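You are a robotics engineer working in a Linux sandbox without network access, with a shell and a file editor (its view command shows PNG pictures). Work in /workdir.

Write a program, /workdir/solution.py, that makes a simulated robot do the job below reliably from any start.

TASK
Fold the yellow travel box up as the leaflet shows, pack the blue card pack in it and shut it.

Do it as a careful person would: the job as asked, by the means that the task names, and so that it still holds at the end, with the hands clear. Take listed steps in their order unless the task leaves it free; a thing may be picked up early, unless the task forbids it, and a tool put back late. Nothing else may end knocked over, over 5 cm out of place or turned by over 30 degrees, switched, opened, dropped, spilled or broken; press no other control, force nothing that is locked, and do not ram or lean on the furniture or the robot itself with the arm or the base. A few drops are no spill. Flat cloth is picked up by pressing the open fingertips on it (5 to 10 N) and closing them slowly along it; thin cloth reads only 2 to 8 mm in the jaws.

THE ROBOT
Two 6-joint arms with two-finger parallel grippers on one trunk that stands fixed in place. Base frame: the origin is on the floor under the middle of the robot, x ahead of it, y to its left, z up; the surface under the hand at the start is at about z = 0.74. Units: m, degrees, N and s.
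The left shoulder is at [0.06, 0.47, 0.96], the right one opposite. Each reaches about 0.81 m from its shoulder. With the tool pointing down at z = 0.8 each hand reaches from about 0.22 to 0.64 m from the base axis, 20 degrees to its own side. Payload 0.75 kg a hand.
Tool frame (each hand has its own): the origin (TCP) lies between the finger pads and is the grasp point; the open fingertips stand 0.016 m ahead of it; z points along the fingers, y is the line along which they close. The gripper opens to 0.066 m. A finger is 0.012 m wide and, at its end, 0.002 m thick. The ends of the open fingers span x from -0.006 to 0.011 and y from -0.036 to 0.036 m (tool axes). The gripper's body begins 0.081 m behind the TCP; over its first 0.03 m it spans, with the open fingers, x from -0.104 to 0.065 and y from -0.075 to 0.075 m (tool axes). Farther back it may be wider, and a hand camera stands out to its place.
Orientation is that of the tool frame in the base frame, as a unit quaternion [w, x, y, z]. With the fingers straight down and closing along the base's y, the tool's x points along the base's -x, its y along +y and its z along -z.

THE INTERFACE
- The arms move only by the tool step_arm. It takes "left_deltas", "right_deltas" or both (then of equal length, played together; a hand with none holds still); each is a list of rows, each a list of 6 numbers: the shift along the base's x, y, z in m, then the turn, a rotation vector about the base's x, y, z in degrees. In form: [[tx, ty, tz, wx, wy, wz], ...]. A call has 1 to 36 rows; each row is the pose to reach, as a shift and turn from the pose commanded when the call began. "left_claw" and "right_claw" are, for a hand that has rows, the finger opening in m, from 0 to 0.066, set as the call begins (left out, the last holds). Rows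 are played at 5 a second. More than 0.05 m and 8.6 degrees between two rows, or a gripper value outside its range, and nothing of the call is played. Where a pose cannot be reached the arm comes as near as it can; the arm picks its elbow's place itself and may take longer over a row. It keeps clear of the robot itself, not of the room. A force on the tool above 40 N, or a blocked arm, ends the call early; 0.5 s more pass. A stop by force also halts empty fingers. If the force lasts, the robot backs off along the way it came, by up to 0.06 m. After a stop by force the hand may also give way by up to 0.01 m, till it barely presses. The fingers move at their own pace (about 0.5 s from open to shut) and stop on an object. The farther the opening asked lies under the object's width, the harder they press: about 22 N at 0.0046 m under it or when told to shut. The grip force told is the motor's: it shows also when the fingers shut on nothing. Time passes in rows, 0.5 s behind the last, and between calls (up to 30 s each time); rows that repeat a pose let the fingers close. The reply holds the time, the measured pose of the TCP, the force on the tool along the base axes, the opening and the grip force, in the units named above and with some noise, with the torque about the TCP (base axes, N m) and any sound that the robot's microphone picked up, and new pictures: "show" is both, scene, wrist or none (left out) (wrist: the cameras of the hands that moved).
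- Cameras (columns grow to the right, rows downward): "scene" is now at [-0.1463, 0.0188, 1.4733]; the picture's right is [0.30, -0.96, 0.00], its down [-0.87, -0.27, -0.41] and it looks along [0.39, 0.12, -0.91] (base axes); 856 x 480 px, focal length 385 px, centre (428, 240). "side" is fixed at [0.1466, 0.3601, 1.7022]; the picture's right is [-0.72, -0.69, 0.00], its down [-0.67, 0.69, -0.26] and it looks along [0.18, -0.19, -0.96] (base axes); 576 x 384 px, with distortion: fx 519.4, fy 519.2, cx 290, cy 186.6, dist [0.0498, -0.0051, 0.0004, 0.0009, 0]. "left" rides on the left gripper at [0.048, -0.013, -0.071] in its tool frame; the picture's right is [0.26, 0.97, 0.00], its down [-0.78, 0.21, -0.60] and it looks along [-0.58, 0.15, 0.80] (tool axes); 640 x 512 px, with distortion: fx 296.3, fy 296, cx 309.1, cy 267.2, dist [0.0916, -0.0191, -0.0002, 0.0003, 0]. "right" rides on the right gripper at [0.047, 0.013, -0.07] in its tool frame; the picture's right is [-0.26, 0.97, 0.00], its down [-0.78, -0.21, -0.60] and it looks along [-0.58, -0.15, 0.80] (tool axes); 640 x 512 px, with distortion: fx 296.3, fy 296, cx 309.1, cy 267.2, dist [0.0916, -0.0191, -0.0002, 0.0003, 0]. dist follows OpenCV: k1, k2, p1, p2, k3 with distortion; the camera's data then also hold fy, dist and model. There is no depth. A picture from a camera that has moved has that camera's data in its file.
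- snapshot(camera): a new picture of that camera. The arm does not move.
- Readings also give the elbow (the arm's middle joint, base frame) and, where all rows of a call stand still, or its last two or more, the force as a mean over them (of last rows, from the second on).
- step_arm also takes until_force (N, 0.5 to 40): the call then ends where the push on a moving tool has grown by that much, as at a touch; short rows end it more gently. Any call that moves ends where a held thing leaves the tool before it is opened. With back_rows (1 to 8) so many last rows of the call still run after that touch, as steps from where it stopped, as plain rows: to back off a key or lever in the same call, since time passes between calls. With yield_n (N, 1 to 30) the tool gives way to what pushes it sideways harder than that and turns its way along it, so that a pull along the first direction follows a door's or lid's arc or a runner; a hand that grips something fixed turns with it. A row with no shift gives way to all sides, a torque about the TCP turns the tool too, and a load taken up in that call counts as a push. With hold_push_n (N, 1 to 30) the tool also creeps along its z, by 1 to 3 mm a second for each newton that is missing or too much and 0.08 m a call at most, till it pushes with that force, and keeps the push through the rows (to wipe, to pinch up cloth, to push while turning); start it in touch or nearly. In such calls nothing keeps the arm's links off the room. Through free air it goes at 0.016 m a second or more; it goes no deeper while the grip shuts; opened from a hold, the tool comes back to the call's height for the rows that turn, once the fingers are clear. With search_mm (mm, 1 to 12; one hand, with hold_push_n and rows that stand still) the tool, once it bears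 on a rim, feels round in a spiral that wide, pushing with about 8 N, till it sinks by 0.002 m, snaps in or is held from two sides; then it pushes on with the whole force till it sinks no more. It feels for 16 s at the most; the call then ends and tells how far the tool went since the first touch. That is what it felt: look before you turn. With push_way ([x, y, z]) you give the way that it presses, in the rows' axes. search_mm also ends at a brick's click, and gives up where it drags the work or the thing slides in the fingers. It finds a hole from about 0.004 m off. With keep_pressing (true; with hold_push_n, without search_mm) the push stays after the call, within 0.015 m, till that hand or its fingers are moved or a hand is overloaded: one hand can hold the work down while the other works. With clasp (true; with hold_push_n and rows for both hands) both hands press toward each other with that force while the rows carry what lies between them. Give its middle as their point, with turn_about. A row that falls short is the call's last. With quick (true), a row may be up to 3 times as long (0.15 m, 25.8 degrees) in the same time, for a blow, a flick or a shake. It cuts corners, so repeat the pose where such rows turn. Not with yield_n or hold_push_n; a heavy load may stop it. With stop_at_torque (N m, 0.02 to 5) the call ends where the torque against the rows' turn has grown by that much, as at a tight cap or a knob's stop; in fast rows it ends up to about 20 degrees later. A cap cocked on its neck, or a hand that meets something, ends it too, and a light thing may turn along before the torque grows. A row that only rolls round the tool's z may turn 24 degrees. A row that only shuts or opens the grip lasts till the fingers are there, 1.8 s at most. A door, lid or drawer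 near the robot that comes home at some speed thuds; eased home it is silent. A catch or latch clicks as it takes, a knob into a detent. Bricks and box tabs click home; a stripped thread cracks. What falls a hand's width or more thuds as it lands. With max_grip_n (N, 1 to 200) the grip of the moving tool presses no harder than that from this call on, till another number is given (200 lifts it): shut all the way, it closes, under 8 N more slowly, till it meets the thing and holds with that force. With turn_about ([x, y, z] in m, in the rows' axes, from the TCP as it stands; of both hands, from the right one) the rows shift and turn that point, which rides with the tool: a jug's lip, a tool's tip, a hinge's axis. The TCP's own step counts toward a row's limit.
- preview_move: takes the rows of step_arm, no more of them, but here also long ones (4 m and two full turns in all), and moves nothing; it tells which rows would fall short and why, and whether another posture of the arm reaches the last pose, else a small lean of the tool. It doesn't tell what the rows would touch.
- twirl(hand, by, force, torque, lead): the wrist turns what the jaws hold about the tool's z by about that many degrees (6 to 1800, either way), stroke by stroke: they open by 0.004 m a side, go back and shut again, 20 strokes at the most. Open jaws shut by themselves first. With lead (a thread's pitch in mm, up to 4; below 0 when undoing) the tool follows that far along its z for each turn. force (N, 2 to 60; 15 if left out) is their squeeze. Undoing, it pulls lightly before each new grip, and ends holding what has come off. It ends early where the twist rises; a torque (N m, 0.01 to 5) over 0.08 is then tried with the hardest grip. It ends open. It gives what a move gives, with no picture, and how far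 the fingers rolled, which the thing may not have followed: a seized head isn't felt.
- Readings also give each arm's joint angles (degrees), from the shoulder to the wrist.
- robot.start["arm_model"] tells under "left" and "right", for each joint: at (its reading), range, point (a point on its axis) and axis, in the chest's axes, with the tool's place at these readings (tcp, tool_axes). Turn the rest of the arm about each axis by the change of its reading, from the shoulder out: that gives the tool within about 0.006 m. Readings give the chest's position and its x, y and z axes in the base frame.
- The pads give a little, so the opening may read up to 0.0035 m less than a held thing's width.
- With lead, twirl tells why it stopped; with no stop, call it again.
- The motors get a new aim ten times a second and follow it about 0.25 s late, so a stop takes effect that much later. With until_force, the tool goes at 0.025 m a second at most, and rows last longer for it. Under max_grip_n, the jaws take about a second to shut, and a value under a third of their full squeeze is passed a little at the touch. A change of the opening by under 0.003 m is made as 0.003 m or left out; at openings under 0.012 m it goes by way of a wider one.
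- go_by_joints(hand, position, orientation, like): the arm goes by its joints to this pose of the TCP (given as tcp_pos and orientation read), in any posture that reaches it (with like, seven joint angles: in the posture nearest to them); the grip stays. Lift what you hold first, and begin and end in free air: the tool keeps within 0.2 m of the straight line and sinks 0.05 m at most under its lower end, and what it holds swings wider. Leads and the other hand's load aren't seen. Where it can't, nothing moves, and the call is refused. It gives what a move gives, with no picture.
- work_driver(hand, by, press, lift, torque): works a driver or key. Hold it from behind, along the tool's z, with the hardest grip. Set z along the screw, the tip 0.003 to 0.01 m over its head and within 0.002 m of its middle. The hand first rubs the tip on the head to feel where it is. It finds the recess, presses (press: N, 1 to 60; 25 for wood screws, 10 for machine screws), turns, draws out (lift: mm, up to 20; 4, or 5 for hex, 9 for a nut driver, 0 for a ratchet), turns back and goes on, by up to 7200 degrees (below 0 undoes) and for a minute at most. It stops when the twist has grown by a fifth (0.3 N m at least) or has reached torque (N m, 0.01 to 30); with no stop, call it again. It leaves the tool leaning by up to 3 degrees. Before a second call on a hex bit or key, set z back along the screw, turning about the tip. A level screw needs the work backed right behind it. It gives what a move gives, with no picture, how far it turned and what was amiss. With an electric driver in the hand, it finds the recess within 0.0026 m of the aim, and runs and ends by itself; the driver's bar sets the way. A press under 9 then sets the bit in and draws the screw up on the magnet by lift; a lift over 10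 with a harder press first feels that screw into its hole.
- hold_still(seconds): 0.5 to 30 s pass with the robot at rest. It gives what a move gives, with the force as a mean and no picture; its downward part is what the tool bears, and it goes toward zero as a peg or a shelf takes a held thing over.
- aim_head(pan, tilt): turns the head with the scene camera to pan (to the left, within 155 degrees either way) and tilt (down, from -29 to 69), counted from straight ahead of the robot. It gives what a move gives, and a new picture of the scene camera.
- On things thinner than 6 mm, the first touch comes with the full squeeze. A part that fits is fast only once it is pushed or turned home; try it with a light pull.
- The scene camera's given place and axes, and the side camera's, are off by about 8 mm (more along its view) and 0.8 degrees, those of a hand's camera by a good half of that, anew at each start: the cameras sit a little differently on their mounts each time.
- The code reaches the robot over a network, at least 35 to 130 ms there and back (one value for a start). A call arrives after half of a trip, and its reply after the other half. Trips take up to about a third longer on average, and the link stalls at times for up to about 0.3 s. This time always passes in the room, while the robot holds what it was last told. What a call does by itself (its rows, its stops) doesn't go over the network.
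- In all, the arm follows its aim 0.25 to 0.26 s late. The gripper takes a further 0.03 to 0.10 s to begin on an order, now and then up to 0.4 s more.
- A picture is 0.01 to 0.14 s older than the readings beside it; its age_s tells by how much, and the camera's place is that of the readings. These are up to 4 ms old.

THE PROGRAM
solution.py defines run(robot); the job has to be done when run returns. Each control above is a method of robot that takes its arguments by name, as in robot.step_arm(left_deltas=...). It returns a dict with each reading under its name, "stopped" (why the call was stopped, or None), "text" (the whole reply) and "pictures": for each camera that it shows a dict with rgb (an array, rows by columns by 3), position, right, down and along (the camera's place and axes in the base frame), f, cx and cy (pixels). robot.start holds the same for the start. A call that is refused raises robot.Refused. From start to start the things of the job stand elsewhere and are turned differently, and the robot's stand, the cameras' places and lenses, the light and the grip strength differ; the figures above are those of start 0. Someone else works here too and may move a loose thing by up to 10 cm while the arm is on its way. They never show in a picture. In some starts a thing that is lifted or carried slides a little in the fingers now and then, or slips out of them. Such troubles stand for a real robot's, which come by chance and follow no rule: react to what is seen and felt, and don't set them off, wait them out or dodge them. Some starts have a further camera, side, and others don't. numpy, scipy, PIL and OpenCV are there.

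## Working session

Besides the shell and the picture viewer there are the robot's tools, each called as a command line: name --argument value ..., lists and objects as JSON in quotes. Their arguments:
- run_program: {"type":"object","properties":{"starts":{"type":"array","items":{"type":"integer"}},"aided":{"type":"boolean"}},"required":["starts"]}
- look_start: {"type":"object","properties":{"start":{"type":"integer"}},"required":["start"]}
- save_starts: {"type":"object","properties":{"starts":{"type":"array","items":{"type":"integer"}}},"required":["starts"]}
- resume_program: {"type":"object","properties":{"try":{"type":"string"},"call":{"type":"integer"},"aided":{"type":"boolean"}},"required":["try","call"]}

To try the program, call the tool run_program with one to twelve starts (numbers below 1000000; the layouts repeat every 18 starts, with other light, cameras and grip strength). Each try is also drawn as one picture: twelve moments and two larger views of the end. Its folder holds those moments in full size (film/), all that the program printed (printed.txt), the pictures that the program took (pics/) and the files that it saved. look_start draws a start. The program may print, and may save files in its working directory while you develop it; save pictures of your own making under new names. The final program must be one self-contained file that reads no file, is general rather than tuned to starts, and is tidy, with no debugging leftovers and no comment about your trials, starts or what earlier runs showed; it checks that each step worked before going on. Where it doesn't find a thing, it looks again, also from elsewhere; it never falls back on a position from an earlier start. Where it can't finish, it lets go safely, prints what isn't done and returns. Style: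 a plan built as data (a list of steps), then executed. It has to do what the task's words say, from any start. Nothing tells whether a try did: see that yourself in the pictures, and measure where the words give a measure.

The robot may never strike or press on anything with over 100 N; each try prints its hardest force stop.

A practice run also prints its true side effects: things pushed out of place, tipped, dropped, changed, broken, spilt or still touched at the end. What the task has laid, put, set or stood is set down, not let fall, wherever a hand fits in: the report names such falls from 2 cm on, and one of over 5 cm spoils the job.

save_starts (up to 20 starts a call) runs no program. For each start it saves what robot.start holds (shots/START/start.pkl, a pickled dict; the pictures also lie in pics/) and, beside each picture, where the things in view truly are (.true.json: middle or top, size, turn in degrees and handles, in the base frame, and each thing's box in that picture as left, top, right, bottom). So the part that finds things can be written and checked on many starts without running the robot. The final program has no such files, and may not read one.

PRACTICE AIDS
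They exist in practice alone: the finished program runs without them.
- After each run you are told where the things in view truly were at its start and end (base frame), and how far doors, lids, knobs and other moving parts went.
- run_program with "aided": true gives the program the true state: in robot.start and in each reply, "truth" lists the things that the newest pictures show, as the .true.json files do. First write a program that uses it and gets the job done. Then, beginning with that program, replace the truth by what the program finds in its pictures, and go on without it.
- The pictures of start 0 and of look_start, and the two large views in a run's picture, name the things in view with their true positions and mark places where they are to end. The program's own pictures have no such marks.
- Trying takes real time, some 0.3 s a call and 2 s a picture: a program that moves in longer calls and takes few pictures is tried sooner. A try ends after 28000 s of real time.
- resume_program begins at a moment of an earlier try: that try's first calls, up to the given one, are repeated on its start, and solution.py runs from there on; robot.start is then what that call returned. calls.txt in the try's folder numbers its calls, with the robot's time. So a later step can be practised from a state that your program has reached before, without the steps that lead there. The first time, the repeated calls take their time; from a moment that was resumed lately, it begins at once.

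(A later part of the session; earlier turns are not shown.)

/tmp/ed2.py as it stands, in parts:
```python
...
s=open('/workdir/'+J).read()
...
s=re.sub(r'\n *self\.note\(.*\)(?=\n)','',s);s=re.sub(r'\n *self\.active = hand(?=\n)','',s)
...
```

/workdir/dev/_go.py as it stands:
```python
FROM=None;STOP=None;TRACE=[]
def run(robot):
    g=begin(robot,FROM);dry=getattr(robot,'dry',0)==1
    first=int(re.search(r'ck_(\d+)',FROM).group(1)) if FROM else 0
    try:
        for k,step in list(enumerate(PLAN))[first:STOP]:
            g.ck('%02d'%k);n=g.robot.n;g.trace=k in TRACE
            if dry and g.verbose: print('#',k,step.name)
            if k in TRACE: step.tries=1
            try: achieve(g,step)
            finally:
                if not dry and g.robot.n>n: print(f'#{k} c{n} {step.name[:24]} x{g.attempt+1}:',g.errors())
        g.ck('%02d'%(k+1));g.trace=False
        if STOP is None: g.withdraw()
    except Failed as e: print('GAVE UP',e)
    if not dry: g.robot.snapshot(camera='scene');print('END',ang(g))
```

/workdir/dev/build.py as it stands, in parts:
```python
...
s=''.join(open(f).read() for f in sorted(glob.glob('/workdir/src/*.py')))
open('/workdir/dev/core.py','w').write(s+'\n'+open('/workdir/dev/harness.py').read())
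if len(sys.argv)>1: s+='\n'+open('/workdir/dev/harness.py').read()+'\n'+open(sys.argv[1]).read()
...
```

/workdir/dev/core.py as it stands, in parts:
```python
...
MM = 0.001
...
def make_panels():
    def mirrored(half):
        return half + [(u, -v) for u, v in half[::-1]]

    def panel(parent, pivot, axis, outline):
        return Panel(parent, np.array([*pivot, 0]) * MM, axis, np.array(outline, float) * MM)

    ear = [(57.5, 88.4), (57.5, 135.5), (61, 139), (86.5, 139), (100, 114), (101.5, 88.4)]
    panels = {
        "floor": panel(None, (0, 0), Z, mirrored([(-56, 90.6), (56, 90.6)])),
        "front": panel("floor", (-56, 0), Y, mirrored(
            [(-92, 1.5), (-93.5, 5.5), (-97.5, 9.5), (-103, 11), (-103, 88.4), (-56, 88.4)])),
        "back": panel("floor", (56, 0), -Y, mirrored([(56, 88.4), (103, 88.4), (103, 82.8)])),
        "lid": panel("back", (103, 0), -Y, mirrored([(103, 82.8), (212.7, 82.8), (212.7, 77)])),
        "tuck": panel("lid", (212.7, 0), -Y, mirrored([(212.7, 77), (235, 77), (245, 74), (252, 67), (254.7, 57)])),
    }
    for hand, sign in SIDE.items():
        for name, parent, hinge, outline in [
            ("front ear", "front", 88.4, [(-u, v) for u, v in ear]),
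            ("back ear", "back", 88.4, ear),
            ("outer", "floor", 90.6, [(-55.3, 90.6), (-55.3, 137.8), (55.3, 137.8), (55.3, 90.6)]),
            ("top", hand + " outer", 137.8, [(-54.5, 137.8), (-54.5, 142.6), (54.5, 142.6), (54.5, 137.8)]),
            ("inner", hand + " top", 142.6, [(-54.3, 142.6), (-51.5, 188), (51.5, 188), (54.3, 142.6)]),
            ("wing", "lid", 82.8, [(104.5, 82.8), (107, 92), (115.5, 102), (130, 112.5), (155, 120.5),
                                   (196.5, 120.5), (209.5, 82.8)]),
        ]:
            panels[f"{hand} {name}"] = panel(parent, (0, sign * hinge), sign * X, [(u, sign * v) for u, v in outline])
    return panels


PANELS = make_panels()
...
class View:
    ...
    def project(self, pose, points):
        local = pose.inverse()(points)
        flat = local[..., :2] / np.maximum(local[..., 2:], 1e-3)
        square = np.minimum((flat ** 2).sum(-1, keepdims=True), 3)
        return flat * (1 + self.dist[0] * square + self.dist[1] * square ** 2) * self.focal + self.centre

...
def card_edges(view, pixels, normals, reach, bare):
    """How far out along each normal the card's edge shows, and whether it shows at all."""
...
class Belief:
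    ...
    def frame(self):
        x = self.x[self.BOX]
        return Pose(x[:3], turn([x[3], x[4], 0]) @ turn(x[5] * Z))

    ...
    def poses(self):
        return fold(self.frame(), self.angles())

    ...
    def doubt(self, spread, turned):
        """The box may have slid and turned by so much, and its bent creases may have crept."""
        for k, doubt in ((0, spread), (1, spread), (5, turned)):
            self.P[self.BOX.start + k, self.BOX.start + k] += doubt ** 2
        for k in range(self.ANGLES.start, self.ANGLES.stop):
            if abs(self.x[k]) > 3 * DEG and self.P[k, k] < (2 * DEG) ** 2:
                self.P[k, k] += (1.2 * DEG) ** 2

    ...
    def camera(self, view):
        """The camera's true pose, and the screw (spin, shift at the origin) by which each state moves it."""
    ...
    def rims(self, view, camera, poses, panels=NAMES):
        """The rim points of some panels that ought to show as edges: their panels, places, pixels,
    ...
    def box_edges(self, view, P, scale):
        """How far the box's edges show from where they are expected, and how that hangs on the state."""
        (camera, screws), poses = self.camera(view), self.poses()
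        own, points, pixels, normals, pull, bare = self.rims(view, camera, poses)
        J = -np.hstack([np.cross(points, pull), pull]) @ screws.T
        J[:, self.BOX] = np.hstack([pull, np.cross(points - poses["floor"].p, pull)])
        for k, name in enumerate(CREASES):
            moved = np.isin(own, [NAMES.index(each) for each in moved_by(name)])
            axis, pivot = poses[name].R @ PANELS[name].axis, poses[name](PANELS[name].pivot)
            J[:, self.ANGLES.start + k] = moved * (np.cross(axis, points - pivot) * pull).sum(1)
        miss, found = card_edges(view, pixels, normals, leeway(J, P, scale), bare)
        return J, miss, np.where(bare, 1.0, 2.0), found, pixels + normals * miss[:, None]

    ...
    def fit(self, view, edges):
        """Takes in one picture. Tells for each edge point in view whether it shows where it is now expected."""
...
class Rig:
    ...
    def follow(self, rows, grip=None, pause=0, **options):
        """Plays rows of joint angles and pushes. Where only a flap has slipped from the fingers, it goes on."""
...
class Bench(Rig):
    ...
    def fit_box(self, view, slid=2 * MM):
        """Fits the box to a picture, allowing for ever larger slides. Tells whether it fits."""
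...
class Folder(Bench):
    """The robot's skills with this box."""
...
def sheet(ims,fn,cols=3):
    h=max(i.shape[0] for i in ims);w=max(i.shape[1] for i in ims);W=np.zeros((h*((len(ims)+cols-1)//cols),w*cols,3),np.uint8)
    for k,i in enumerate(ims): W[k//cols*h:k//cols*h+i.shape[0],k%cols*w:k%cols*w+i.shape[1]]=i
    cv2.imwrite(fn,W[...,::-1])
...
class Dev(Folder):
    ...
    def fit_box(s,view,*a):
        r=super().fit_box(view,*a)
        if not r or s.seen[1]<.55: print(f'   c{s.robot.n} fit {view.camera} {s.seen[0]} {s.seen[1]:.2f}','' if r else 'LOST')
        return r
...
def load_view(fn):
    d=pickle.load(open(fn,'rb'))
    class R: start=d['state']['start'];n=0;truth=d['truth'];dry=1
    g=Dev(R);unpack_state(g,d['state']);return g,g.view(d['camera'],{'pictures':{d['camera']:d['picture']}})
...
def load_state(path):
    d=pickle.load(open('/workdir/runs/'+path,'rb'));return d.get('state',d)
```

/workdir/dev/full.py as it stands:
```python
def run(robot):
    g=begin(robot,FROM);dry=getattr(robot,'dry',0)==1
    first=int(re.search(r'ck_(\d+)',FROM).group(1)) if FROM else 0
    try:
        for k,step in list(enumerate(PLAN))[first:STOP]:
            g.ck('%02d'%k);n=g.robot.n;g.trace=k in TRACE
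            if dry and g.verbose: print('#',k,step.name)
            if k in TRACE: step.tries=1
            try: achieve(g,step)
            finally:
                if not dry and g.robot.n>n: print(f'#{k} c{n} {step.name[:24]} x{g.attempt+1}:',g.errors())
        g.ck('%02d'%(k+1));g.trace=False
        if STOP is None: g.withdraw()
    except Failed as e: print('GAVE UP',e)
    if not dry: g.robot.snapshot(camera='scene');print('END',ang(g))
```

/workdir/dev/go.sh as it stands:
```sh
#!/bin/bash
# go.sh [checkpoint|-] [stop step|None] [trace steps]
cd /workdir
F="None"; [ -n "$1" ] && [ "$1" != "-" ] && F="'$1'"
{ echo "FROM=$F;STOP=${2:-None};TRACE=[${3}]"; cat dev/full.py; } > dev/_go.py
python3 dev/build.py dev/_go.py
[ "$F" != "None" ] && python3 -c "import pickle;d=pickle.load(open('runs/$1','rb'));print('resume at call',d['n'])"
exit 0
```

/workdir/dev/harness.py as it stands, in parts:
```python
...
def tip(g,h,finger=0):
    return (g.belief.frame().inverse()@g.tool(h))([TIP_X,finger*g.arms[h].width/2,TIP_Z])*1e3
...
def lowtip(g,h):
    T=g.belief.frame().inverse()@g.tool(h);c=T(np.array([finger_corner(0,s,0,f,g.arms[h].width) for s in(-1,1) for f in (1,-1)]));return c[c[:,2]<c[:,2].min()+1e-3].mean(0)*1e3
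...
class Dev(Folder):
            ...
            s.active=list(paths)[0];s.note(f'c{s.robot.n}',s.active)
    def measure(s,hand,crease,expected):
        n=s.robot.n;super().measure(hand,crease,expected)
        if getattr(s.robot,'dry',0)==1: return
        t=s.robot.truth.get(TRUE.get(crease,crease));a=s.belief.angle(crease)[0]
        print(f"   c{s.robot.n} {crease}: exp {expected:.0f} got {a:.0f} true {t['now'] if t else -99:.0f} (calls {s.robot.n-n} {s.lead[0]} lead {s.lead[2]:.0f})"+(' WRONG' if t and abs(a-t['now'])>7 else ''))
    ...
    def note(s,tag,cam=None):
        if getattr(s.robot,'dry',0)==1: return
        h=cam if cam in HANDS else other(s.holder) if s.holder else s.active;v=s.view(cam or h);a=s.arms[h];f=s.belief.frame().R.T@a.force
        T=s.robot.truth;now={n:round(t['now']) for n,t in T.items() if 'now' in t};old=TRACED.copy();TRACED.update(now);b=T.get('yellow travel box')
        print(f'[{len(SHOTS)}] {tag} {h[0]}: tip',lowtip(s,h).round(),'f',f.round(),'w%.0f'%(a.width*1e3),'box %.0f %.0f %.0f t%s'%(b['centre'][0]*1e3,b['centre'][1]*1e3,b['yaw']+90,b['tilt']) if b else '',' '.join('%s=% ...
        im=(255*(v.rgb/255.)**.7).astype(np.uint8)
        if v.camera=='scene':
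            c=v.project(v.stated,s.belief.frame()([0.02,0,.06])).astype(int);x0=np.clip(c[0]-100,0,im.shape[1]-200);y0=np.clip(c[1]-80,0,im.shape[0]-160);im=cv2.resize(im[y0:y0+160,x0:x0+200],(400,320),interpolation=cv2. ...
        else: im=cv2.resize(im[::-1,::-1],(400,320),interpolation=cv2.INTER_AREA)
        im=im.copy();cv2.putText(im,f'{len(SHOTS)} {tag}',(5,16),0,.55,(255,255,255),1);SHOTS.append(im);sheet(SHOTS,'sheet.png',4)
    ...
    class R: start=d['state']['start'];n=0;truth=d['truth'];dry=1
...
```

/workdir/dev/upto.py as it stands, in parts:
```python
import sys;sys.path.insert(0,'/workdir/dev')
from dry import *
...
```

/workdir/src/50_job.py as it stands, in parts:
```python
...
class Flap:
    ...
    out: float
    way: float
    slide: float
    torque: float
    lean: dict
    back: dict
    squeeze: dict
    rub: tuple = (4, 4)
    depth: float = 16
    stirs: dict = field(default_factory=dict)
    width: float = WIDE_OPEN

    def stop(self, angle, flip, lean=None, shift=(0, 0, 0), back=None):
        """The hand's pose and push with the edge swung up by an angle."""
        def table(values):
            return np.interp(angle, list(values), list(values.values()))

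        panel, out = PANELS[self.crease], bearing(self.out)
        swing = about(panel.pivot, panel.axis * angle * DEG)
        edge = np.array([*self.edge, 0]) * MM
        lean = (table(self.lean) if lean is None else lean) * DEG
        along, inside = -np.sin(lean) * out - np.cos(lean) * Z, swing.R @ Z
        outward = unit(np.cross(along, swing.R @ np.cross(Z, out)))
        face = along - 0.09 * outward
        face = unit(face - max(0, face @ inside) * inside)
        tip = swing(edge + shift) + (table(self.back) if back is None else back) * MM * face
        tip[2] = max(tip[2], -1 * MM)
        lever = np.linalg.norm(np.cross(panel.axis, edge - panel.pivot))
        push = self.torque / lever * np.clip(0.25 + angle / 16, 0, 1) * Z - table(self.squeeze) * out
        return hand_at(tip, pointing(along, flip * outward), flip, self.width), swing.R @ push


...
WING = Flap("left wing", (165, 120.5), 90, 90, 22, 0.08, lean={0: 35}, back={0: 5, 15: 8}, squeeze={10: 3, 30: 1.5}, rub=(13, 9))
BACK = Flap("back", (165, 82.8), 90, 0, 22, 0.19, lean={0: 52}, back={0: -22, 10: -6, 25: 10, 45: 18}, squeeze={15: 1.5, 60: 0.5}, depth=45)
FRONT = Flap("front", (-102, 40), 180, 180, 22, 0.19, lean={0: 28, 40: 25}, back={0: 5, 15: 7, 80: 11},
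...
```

View /tmp/a.png

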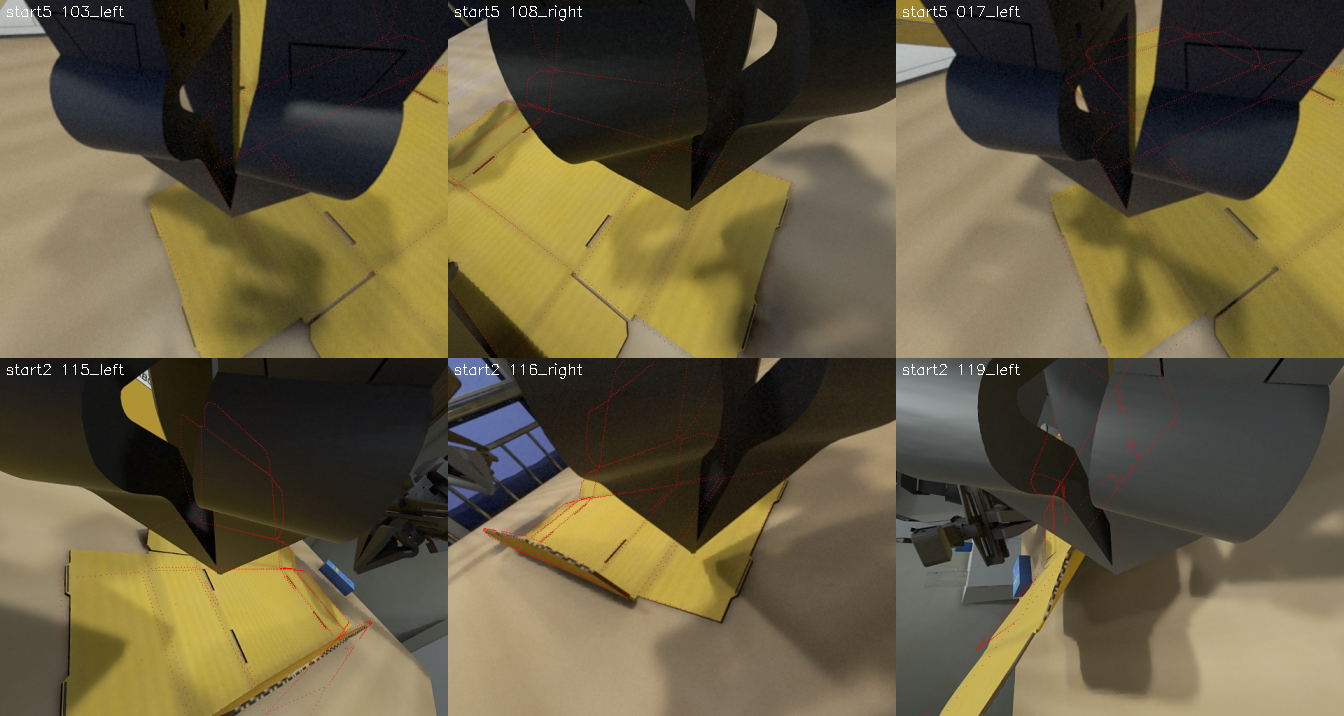

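```bash
cd /workdir && cat > dev/miss.py <<'EOF'
import sys;sys.path.insert(0,'/workdir/dev')
from core import *
ims=[]
for fn in sys.argv[1:]:
    fn=glob.glob('/workdir/runs/'+fn.replace(':','/views/')+'*')[0];g,v=load_view(fn);b=g.belief;b.doubt(.002,.016);ag=b.fit(v,b.box_edges)
    own,pts,px,n,pull,bare=b.rims(v,b.camera(v)[0],b.poses());miss,found=card_edges(v,px,n,np.full(len(px),3.),bare)
    im=(255*(v.rgb/255.)**.7).astype(np.uint8)
    for p,m,f in zip(px,miss,found): cv2.circle(im,tuple(int(x) for x in p),2,(0,0,255) if f and abs(m)<1.5 else (255,0,255) if f else (255,0,0),-1)
    ims.append(im[::-1,::-1][200:] if v.camera!='scene' else im);print(ag.sum(),len(ag))
sheet(ims,'/tmp/a.png',2)
EOF
python3 dev/miss.py 066_start5:103 066_start5:108 066_start2:115_left 066_start2:062
```

```text
24 71
41 115
75 161
61 137
```

View /tmp/a.png

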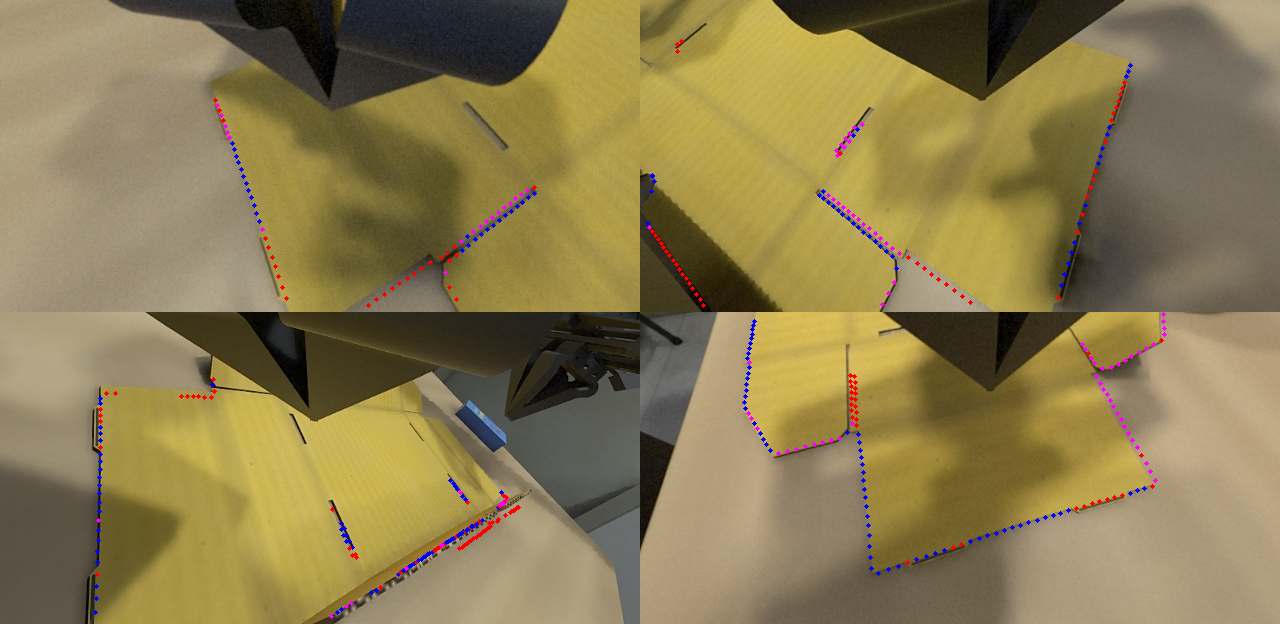

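```bash
cd /workdir && cat > /tmp/o.py <<'EOF'
import sys;sys.path.insert(0,'/workdir/dev')
from core import *
ims=[]
for fn in ('066_start2:062','066_start2:030','066_start5:108'):
    fn=glob.glob('/workdir/runs/'+fn.replace(':','/views/')+'*')[0];g,v=load_view(fn);b=g.belief;b.doubt(.002,.016);b.fit(v,b.box_edges)
    us,vs=np.meshgrid(np.arange(-65,65,.2),np.arange(-125,-198,-.2));P=b.frame()(np.stack([us,vs,0*us+.8],-1)*MM);px=v.project(b.camera(v)[0],P).astype(np.float32)
    im=cv2.remap((255*(v.rgb/255.)**.7).astype(np.uint8),px[...,0],px[...,1],cv2.INTER_CUBIC)
    for n,p in PANELS.items():
        q=(p.outline/MM-[-65,-125])*[5,-5];cv2.polylines(im,[np.int32(q.round())],True,(255,0,0),1)
    for u in range(-60,61,10): cv2.putText(im,str(u),((u+65)*5-8,360),0,.35,(0,0,255),1);cv2.line(im,((u+65)*5,340),((u+65)*5,348),(0,0,255))
    ims.append(im)
sheet(ims,'/tmp/a.png',2)
EOF
python3 /tmp/o.py
```

```text
(no output)
```

View /tmp/a.png

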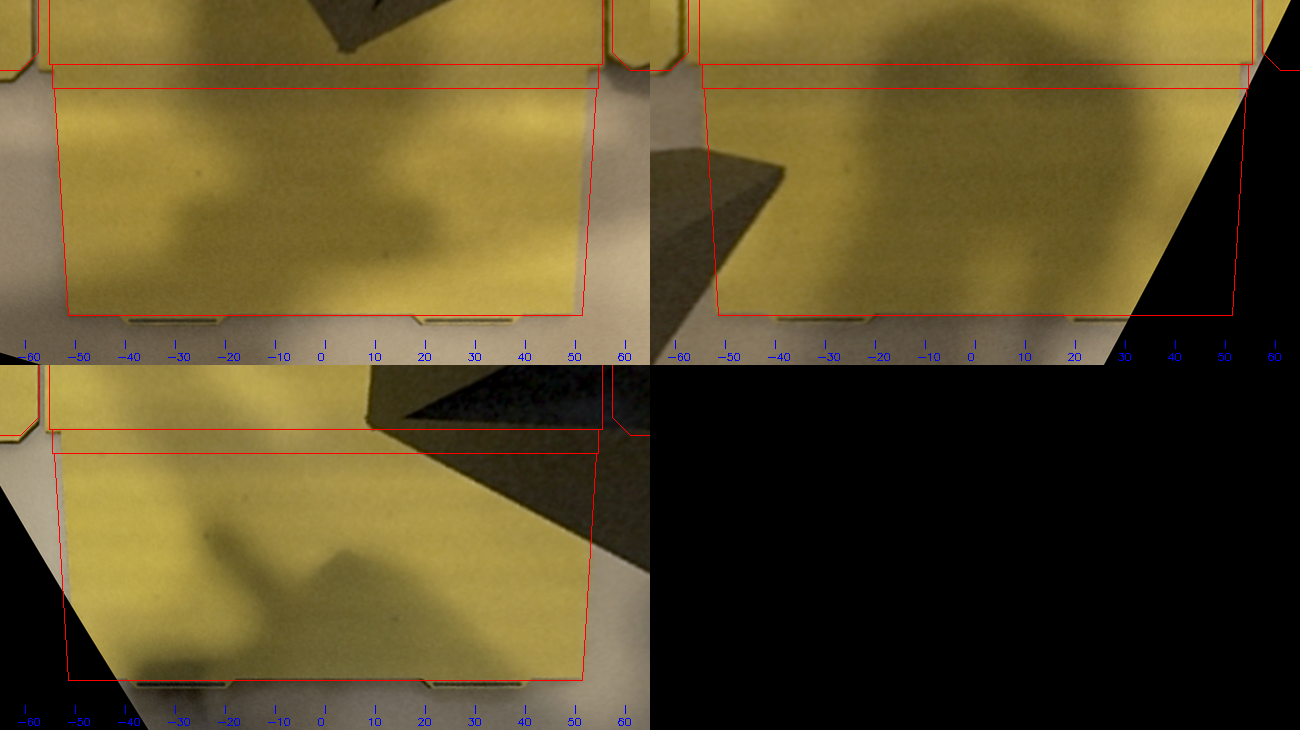

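```bash
cd /workdir && cat > /tmp/e.py <<'EOF'
import sys;sys.path.insert(0,'/workdir/dev');from sub import *
f='src/20_box.py'
sub(f,"[(-55.3, 90.6), (-55.3, 137.8), (55.3, 137.8), (55.3, 90.6)]","[(-55.8, 90.6), (-55.8, 137.8), (55.8, 137.8), (55.8, 90.6)]")
sub(f,"[(-54.5, 137.8), (-54.5, 142.6), (54.5, 142.6), (54.5, 137.8)]","[(-53.5, 137.8), (-53.5, 142.6), (53.5, 142.6), (53.5, 137.8)]")
sub(f,"[(-54.3, 142.6), (-51.5, 188), (51.5, 188), (54.3, 142.6)]","inner + [(-u, v) for u, v in inner[::-1]]")
sub(f,"    panels = {\n","    inner = [(53.3, 142.6), (50.6, 188), (41, 188), (39.5, 190), (20.5, 190), (19, 188)]\n    panels = {\n")
f='src/30_vision.py'
sub(f,"return J, miss, np.where(bare, 1.0, 2.0), found,","noise = np.hypot(np.where(bare, 1.0, 2.0), 0.35 * MM * np.linalg.norm(pull, axis=1))\n        return J, miss, noise, found,")
EOF
python3 /tmp/e.py; python3 dev/build.py dev/_go.py; cat > dev/shares.py <<'EOF'
import sys;sys.path.insert(0,'/workdir/dev')
from core import *
rng=np.random.default_rng(0)
for run in sys.argv[1:]:
    run,last=run.split(':');good=[];bad=[]
    for fn in sorted(glob.glob(f'/workdir/runs/{run}/views/*.pkl')):
        n=int(os.path.basename(fn)[:3])
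        if n<15 or n>int(last): continue
        g,v=load_view(fn);x,P=g.belief.x.copy(),g.belief.P.copy();Folder.fit_box(g,v);good.append((g.seen[1],n,g.seen[0]))
        if len(good)%3==0:
            a=rng.uniform(0,6.3);g.belief.x,g.belief.P=x,P;g.belief.x[30:32]+=rng.uniform(.04,.1)*np.array([np.cos(a),np.sin(a)]);v.robot=None;r=Folder.fit_box(g,v);bad.append((g.seen[1],n,g.seen[0],r,np.linalg.norm(g.belief.x[30:32]-x[30:32])))
    print(run,'good lowest',['%.2f@%d/%d'%t for t in sorted(good)[:8]],'median %.2f'%np.median([t[0] for t in good]))
    print('   moved highest',['%.2f@%d/%d %s %.3f'%t for t in sorted(bad)[::-1][:6]])
EOF
(python3 dev/shares.py 066_start5:120 066_start2:120 > /tmp/d0.txt & python3 dev/shares.py 057_start13:217 > /tmp/d1.txt; wait; cat /tmp/d0.txt /tmp/d1.txt)
```

```text
066_start5 good lowest ['0.51@114/57', '0.54@26/42', '0.56@34/87', '0.64@30/91', '0.65@71/22', '0.65@46/65', '0.65@108/73', '0.65@120/75'] median 0.83
   moved highest ['0.99@20/271 True 0.055', '0.92@68/122 True 0.041', '0.87@106/313 True 0.047', '0.85@74/106 True 0.042', '0.41@99/40 True 0.001', '0.22@52/11 False 0.000']
066_start2 good lowest ['0.46@82/86', '0.60@61/38', '0.62@42/57', '0.62@22/45', '0.65@65/93', '0.66@116/129', '0.70@46/71', '0.71@62/80'] median 0.82
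   moved highest ['0.51@116/82 True 0.016', '0.35@100/72 False 0.000', '0.23@90/26 False 0.000', '0.12@29/37 False 0.000', '0.08@77/14 False 0.000', '0.05@25/10 False 0.000']
057_start13 good lowest ['0.44@115/14', '0.56@99/33', '0.58@44/45', '0.59@138/40', '0.59@120/67', '0.64@50/7', '0.64@102/45', '0.65@123/176'] median 0.81
   moved highest ['0.94@133/519 True 0.063', '0.93@26/386 True 0.041', '0.82@52/97 True 0.036', '0.72@69/115 True 0.051', '0.58@94/148 True 0.044', '0.39@130/216 False 0.000']
```

```bash
cd /workdir && cat > /tmp/e.py <<'EOF'
import sys;sys.path.insert(0,'/workdir/dev');from sub import *
f='dev/harness.py'
sub(f,"    def measure(s,hand","""    def follow(s,rows,**k):
        n=len(next(iter(rows.values())));step=globals().get('FINE',0)
        if not(s.trace and step and n>step*1.5 and any(np.any(r[-1][1]) for r in rows.values())): return super().follow(rows,**k)
        cuts=np.linspace(0,n,round(n/step)+1).astype(int)
        for a,b in zip(cuts,cuts[1:]):
            super().follow({h:r[a:b] for h,r in rows.items()},**(k if b==n else {q:w for q,w in k.items() if q not in('show','pause')}))
            if b<n: s.note(f'c{s.robot.n}.',[h for h in rows if h!=s.holder][0])
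    def measure(s,hand""")
sub(f,"'w%.0f'%(a.width*1e3),","'w%.0f'%(a.width*1e3),('| hold %s %s'%(lowtip(s,s.holder).round(),(s.belief.frame().R.T@s.arms[s.holder].force).round()) if s.holder and s.holder!=h else ''),")
f='src/50_job.py'
sub(f,"tip[2] = max(tip[2], -1 * MM)","tip[2] = max(tip[2], self.lowest * MM)")
sub(f,"    depth: float = 16\n","    depth: float = 16\n    lowest: float = -1\n")
sub(f,"depth=45)","depth=45, lowest=4)")
EOF
python3 /tmp/e.py; sed -i 's/echo "FROM=$F;/echo "FINE=${FINE:-0};FROM=$F;/' dev/go.sh; FINE=10 dev/go.sh 066_start2/ck_10.pkl 12 10,11
```

```text
resume at call 95
```

resume_program --try "066_start2" --call 95 --aided true

```text
start 2: the program ran to its end; ended at 368 s after 51 calls; force stops 0; side effects: travel box right inner is still touched; picture: runs/067_start2/film.png
truly, at the start (base frame, m): yellow travel box middle [0.379, 0.239, 0.741], turned -58.0 degrees; blue card pack middle [0.422, -0.052, 0.752], turned -74.0 degrees; yellow travel box inside top [0.382, 0.241, 0.742], turned -58.0 degrees; yellow travel box left lid wing middle [0.462, 0.409, 0.741], turned to 0.0 degrees (shut 90.0, open 0.0); yellow travel box left back ear middle [0.385, 0.376, 0.741], turned to 0.0 degrees (shut 90.0, open 0.0); yellow travel box lid middle [0.513, 0.323, 0.741], turned to -0.0 degrees (shut 90.0, open 0.0); yellow travel box back wall middle [0.446, 0.281, 0.741], turned to -0.0 degrees (shut 90.0, open 0.0); yellow travel box right front ear middle [0.372, 0.102, 0.741], turned to -0.0 degrees (shut 90.0, open 0.0); yellow travel box left outer wall middle [0.318, 0.336, 0.741], turned to -0.0 degrees (shut 90.0, open 0.0); yellow travel box left wall top middle [0.304, 0.358, 0.741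], turned to 0.0 degrees (shut 90.0, open 0.0); yellow travel box tuck flap middle [0.577, 0.362, 0.741], turned to -0.0 degrees (shut 90.0, open 0.0); yellow travel box left inner wall middle [0.291, 0.38, 0.741], turned to 0.0 degrees (shut 90.0, open 0.0); yellow travel box front wall middle [0.312, 0.197, 0.741], turned to 0.0 degrees (shut 90.0, open 0.0); yellow travel box right wall top middle [0.453, 0.12, 0.741], turned to 0.0 degrees (shut 90.0, open 0.0); yellow travel box right inner wall middle [0.466, 0.099, 0.741], turned to 0.0 degrees (shut 90.0, open 0.0); yellow travel box right outer wall middle [0.439, 0.142, 0.741], turned to 0.0 degrees (shut 90.0, open 0.0)
truly, at the end (base frame, m): yellow travel box middle [0.4, 0.037, 0.741], turned -91.0 degrees; blue card pack middle [0.432, -0.284, 0.752], turned -75.0 degrees; yellow travel box inside top [0.404, 0.037, 0.742], turned -91.0 degrees; yellow travel box right inner wall middle [0.397, -0.128, 0.741], turned to 0.6 degrees (shut 90.0, open 0.0); yellow travel box right wall top middle [0.398, -0.103, 0.741], turned to -0.6 degrees (shut 90.0, open 0.0); yellow travel box right outer wall middle [0.398, -0.077, 0.741], turned to -0.0 degrees (shut 90.0, open 0.0); yellow travel box right front ear middle [0.337, -0.074, 0.762], turned to -0.8 degrees (shut 90.0, open 0.0); yellow travel box left lid wing middle [0.446, 0.136, 0.845], turned to 14.2 degrees (shut 90.0, open 0.0); yellow travel box right back ear middle [0.458, -0.076, 0.763], turned to -9.0 degrees (shut 90.0, open 0.0); yellow travel box right lid wing middle [0.447, -0.063, 0.845], turned to 0.4 degrees (shut 90.0, open 0.0); yellow travel box tuck flap middle [0.439, 0.036, 0.917], turned to 0.1 degrees (shut 90.0, open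 0.0); yellow travel box left back ear middle [0.461, 0.149, 0.763], turned to -9.0 degrees (shut 90.0, open 0.0); yellow travel box lid middle [0.449, 0.036, 0.843], turned to 6.8 degrees (shut 90.0, open 0.0); yellow travel box front wall middle [0.339, 0.038, 0.764], turned to 78.0 degrees (shut 90.0, open 0.0); yellow travel box left outer wall middle [0.401, 0.152, 0.741], turned to 0.0 degrees (shut 90.0, open 0.0); yellow travel box left wall top middle [0.402, 0.177, 0.741], turned to 0.0 degrees (shut 90.0, open 0.0)
truly, parts that move: yellow travel box left lid wing turns from 90 (shut) to 0 (open) degrees: 0 at the start, 0 to 40.1 on the way, 14.2 at the end; yellow travel box left back ear turns from 90 (shut) to 0 (open) degrees: 0 at the start, -21.4 to 0.2 on the way, -9 at the end; yellow travel box lid turns from 90 (shut) to 0 (open) degrees: -0 at the start, -0.6 to 20.7 on the way, 6.8 at the end; yellow travel box back wall turns from 90 (shut) to 0 (open) degrees: -0 at the start, -0.1 to 149.4 on the way, 90.3 at the end; yellow travel box right front ear turns from 90 (shut) to 0 (open) degrees: -0 at the start, -8.2 to -0 on the way, -0.8 at the end; yellow travel box left outer wall turns from 90 (shut) to 0 (open) degrees: -0 at the start, -0.8 to 0.4 on the way, 0 at the end; yellow travel box left wall top turns from 90 (shut) to 0 (open) degrees: 0 at the start, -0.4 to 0 on the way, 0 at the end; yellow travel box tuck flap turns from 90 (shut) to 0 (open) degrees: -0 at the start, -0 to 0.2 on the way, 0.1 at the end
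[0] c96 r: tip [ -1. -55.  25.] f [ 2.  3. -3.] w0  box 406 34 -7 t0 back=35 front=33
[1] c99 r: tip [ 34. -70.   2.] f [-3. -7. 13.] w0  box 408 38 -7 t0 
[2] c101 r: tip [ 34. -70.   2.] f [ 2.  5. 13.] w0  box 408 38 -7 t0 
[3] c104 l: tip [-94.  41.  11.] f [-3.  3.  1.] w66 | hold [ 32. -75.   2.] [ 1.  4. 14.] box 408 37 -7 t0 
[4] c106 l: tip [-85.  41.  21.] f [-0. -1. -3.] w66 | hold [ 32. -75.   2.] [ 1.  3. 13.] box 408 37 -7 t0 front=44
[5] c108 l: tip [-53.  46.  34.] f [-5.  5. -0.] w66 | hold [ 33. -75.   1.] [ 2.  4. 15.] box 416 38 -12 t0 front=82 ro=1
[6] c110 l: tip [-11.  40.  23.] f [-8.  4.  4.] w66 | hold [ 35. -77.   1.] [ 2.  2. 15.] box 423 38 -16 t0 back=36 front=142 lfe=-8 lid=-1 rfe=-8 ro=0
[7] c113 l: tip [-67.  39.  34.] f [ 3. -3. -2.] w66 | hold [ 35. -77.   2.] [ 0.  2. 17.] box 425 37 -17 t0 front=84 lfe=-1 rfe=-1
   c115 front: exp 86 got 84 true 84 (calls 0 left lead 36)
#10 c95 crease the front wall x1: box 425 37 -17 front=84 back=36 lfe=-1(-5!)
[8] c116 r: tip [ 32. -84.  25.] f [ 2.  3. -2.] w0  box 425 37 -17 t0 
[9] c119 l: tip [-76.  24.  85.] f [ 2. -2. -1.] w0  box 425 37 -17 t0 
[10] c123 l: tip [ -4. 154.   1.] f [-3. -1. 10.] w0  box 425 37 -17 t0 lw=18
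[11] c125 l: tip [-69. 140.   1.] f [6. 0. 5.] w0  box 406 33 -4 t0 back=35
[12] c129 r: tip [ -32. -165.    1.] f [-5. -7. 16.] w0  box 407 36 -3 t0 
[13] c131 r: tip [ -32. -165.    1.] f [ 1.  2. 16.] w0  box 407 36 -3 t0 
[14] c134 l: tip [178.  72.  24.] f [-4.  2.  2.] w0 | hold [ -33. -165.    1.] [ 1.  3. 14.] box 408 36 -4 t2 back=37 front=83 lo=-1 lw=21 lid=0 ri=1 ro=2
[15] c136. l: tip [130.  70.  99.] f [ 5. -1. -2.] w0 | hold [ -33. -165.    1.] [ 0.  3. 13.] box 408 32 -4 t13 back=49 lw=23 ri=6 rt=6
[16] c138. l: tip [ 39.  73. 106.] f [ 5.  0. -1.] w0 | hold [ -34. -166.    1.] [ 1.  1. 15.] box 402 35 -2 t10 back=99 lw=25 lid=4 rbe=-1 ri=4 rt=4
[17] c140 l: tip [-14.  68.  35.] f [-3.  2.  8.] w0 | hold [ -34. -166.    1.] [ 1.  2. 16.] box 400 37 -1 t0 back=145 lbe=-5 lo=0 lw=7 lid=20 rbe=-6 ri=1 ro=0 rt=-1
[18] c143 l: tip [ 92.  71. 115.] f [-3.  1.  1.] w0 | hold [ -34. -166.    1.] [ 0.  3. 16.] box 400 37 -1 t0 back=90 lbe=-9 lw=14 lid=7 rbe=-9
   c145 back: exp 90 got 92 true -99 (calls 0 left lead 23)
#11 c115 crease the back wall x1: box 400 37 -1 front=78 lid=7 lbe=-9 lw=14 rbe=-9
END box [0.4, 0.037, 0.741] -1 t0 front=78 lbe=-9 lw=14 lid=7 rbe=-9 rfe=-1 ri=1 rt=-1
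```

```bash
cd /workdir && cat runs/067*/printed.txt | cut -c1-170 | head -24
```

```text
[0] c96 r: tip [ -1. -55.  25.] f [ 2.  3. -3.] w0  box 406 34 -7 t0 back=35 front=33
[1] c99 r: tip [ 34. -70.   2.] f [-3. -7. 13.] w0  box 408 38 -7 t0 
[2] c101 r: tip [ 34. -70.   2.] f [ 2.  5. 13.] w0  box 408 38 -7 t0 
[3] c104 l: tip [-94.  41.  11.] f [-3.  3.  1.] w66 | hold [ 32. -75.   2.] [ 1.  4. 14.] box 408 37 -7 t0 
[4] c106 l: tip [-85.  41.  21.] f [-0. -1. -3.] w66 | hold [ 32. -75.   2.] [ 1.  3. 13.] box 408 37 -7 t0 front=44
[5] c108 l: tip [-53.  46.  34.] f [-5.  5. -0.] w66 | hold [ 33. -75.   1.] [ 2.  4. 15.] box 416 38 -12 t0 front=82 ro=1
[6] c110 l: tip [-11.  40.  23.] f [-8.  4.  4.] w66 | hold [ 35. -77.   1.] [ 2.  2. 15.] box 423 38 -16 t0 back=36 front=142 lfe=-8 lid=-1 rfe=-8 ro=0
[7] c113 l: tip [-67.  39.  34.] f [ 3. -3. -2.] w66 | hold [ 35. -77.   2.] [ 0.  2. 17.] box 425 37 -17 t0 front=84 lfe=-1 rfe=-1
   c115 front: exp 86 got 84 true 84 (calls 0 left lead 36)
#10 c95 crease the front wall x1: box 425 37 -17 front=84 back=36 lfe=-1(-5!)
[8] c116 r: tip [ 32. -84.  25.] f [ 2.  3. -2.] w0  box 425 37 -17 t0 
[9] c119 l: tip [-76.  24.  85.] f [ 2. -2. -1.] w0  box 425 37 -17 t0 
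[10] c123 l: tip [ -4. 154.   1.] f [-3. -1. 10.] w0  box 425 37 -17 t0 lw=18
[11] c125 l: tip [-69. 140.   1.] f [6. 0. 5.] w0  box 406 33 -4 t0 back=35
[12] c129 r: tip [ -32. -165.    1.] f [-5. -7. 16.] w0  box 407 36 -3 t0 
[13] c131 r: tip [ -32. -165.    1.] f [ 1.  2. 16.] w0  box 407 36 -3 t0 
[14] c134 l: tip [178.  72.  24.] f [-4.  2.  2.] w0 | hold [ -33. -165.    1.] [ 1.  3. 14.] box 408 36 -4 t2 back=37 front=83 lo=-1 lw=21 lid=0 ri=1 ro=2
[15] c136. l: tip [130.  70.  99.] f [ 5. -1. -2.] w0 | hold [ -33. -165.    1.] [ 0.  3. 13.] box 408 32 -4 t13 back=49 lw=23 ri=6 rt=6
[16] c138. l: tip [ 39.  73. 106.] f [ 5.  0. -1.] w0 | hold [ -34. -166.    1.] [ 1.  1. 15.] box 402 35 -2 t10 back=99 lw=25 lid=4 rbe=-1 ri=4 rt=4
[17] c140 l: tip [-14.  68.  35.] f [-3.  2.  8.] w0 | hold [ -34. -166.    1.] [ 1.  2. 16.] box 400 37 -1 t0 back=145 lbe=-5 lo=0 lw=7 lid=20 rbe=-6 ri=1 ro=0 rt=-1
[18] c143 l: tip [ 92.  71. 115.] f [-3.  1.  1.] w0 | hold [ -34. -166.    1.] [ 0.  3. 16.] box 400 37 -1 t0 back=90 lbe=-9 lw=14 lid=7 rbe=-9
   c145 back: exp 90 got 92 true -99 (calls 0 left lead 23)
#11 c115 crease the back wall x1: box 400 37 -1 front=78 lid=7 lbe=-9 lw=14 rbe=-9
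END box [0.4, 0.037, 0.741] -1 t0 front=78 lbe=-9 lw=14 lid=7 rbe=-9 rfe=-1 ri=1 rt=-1
```

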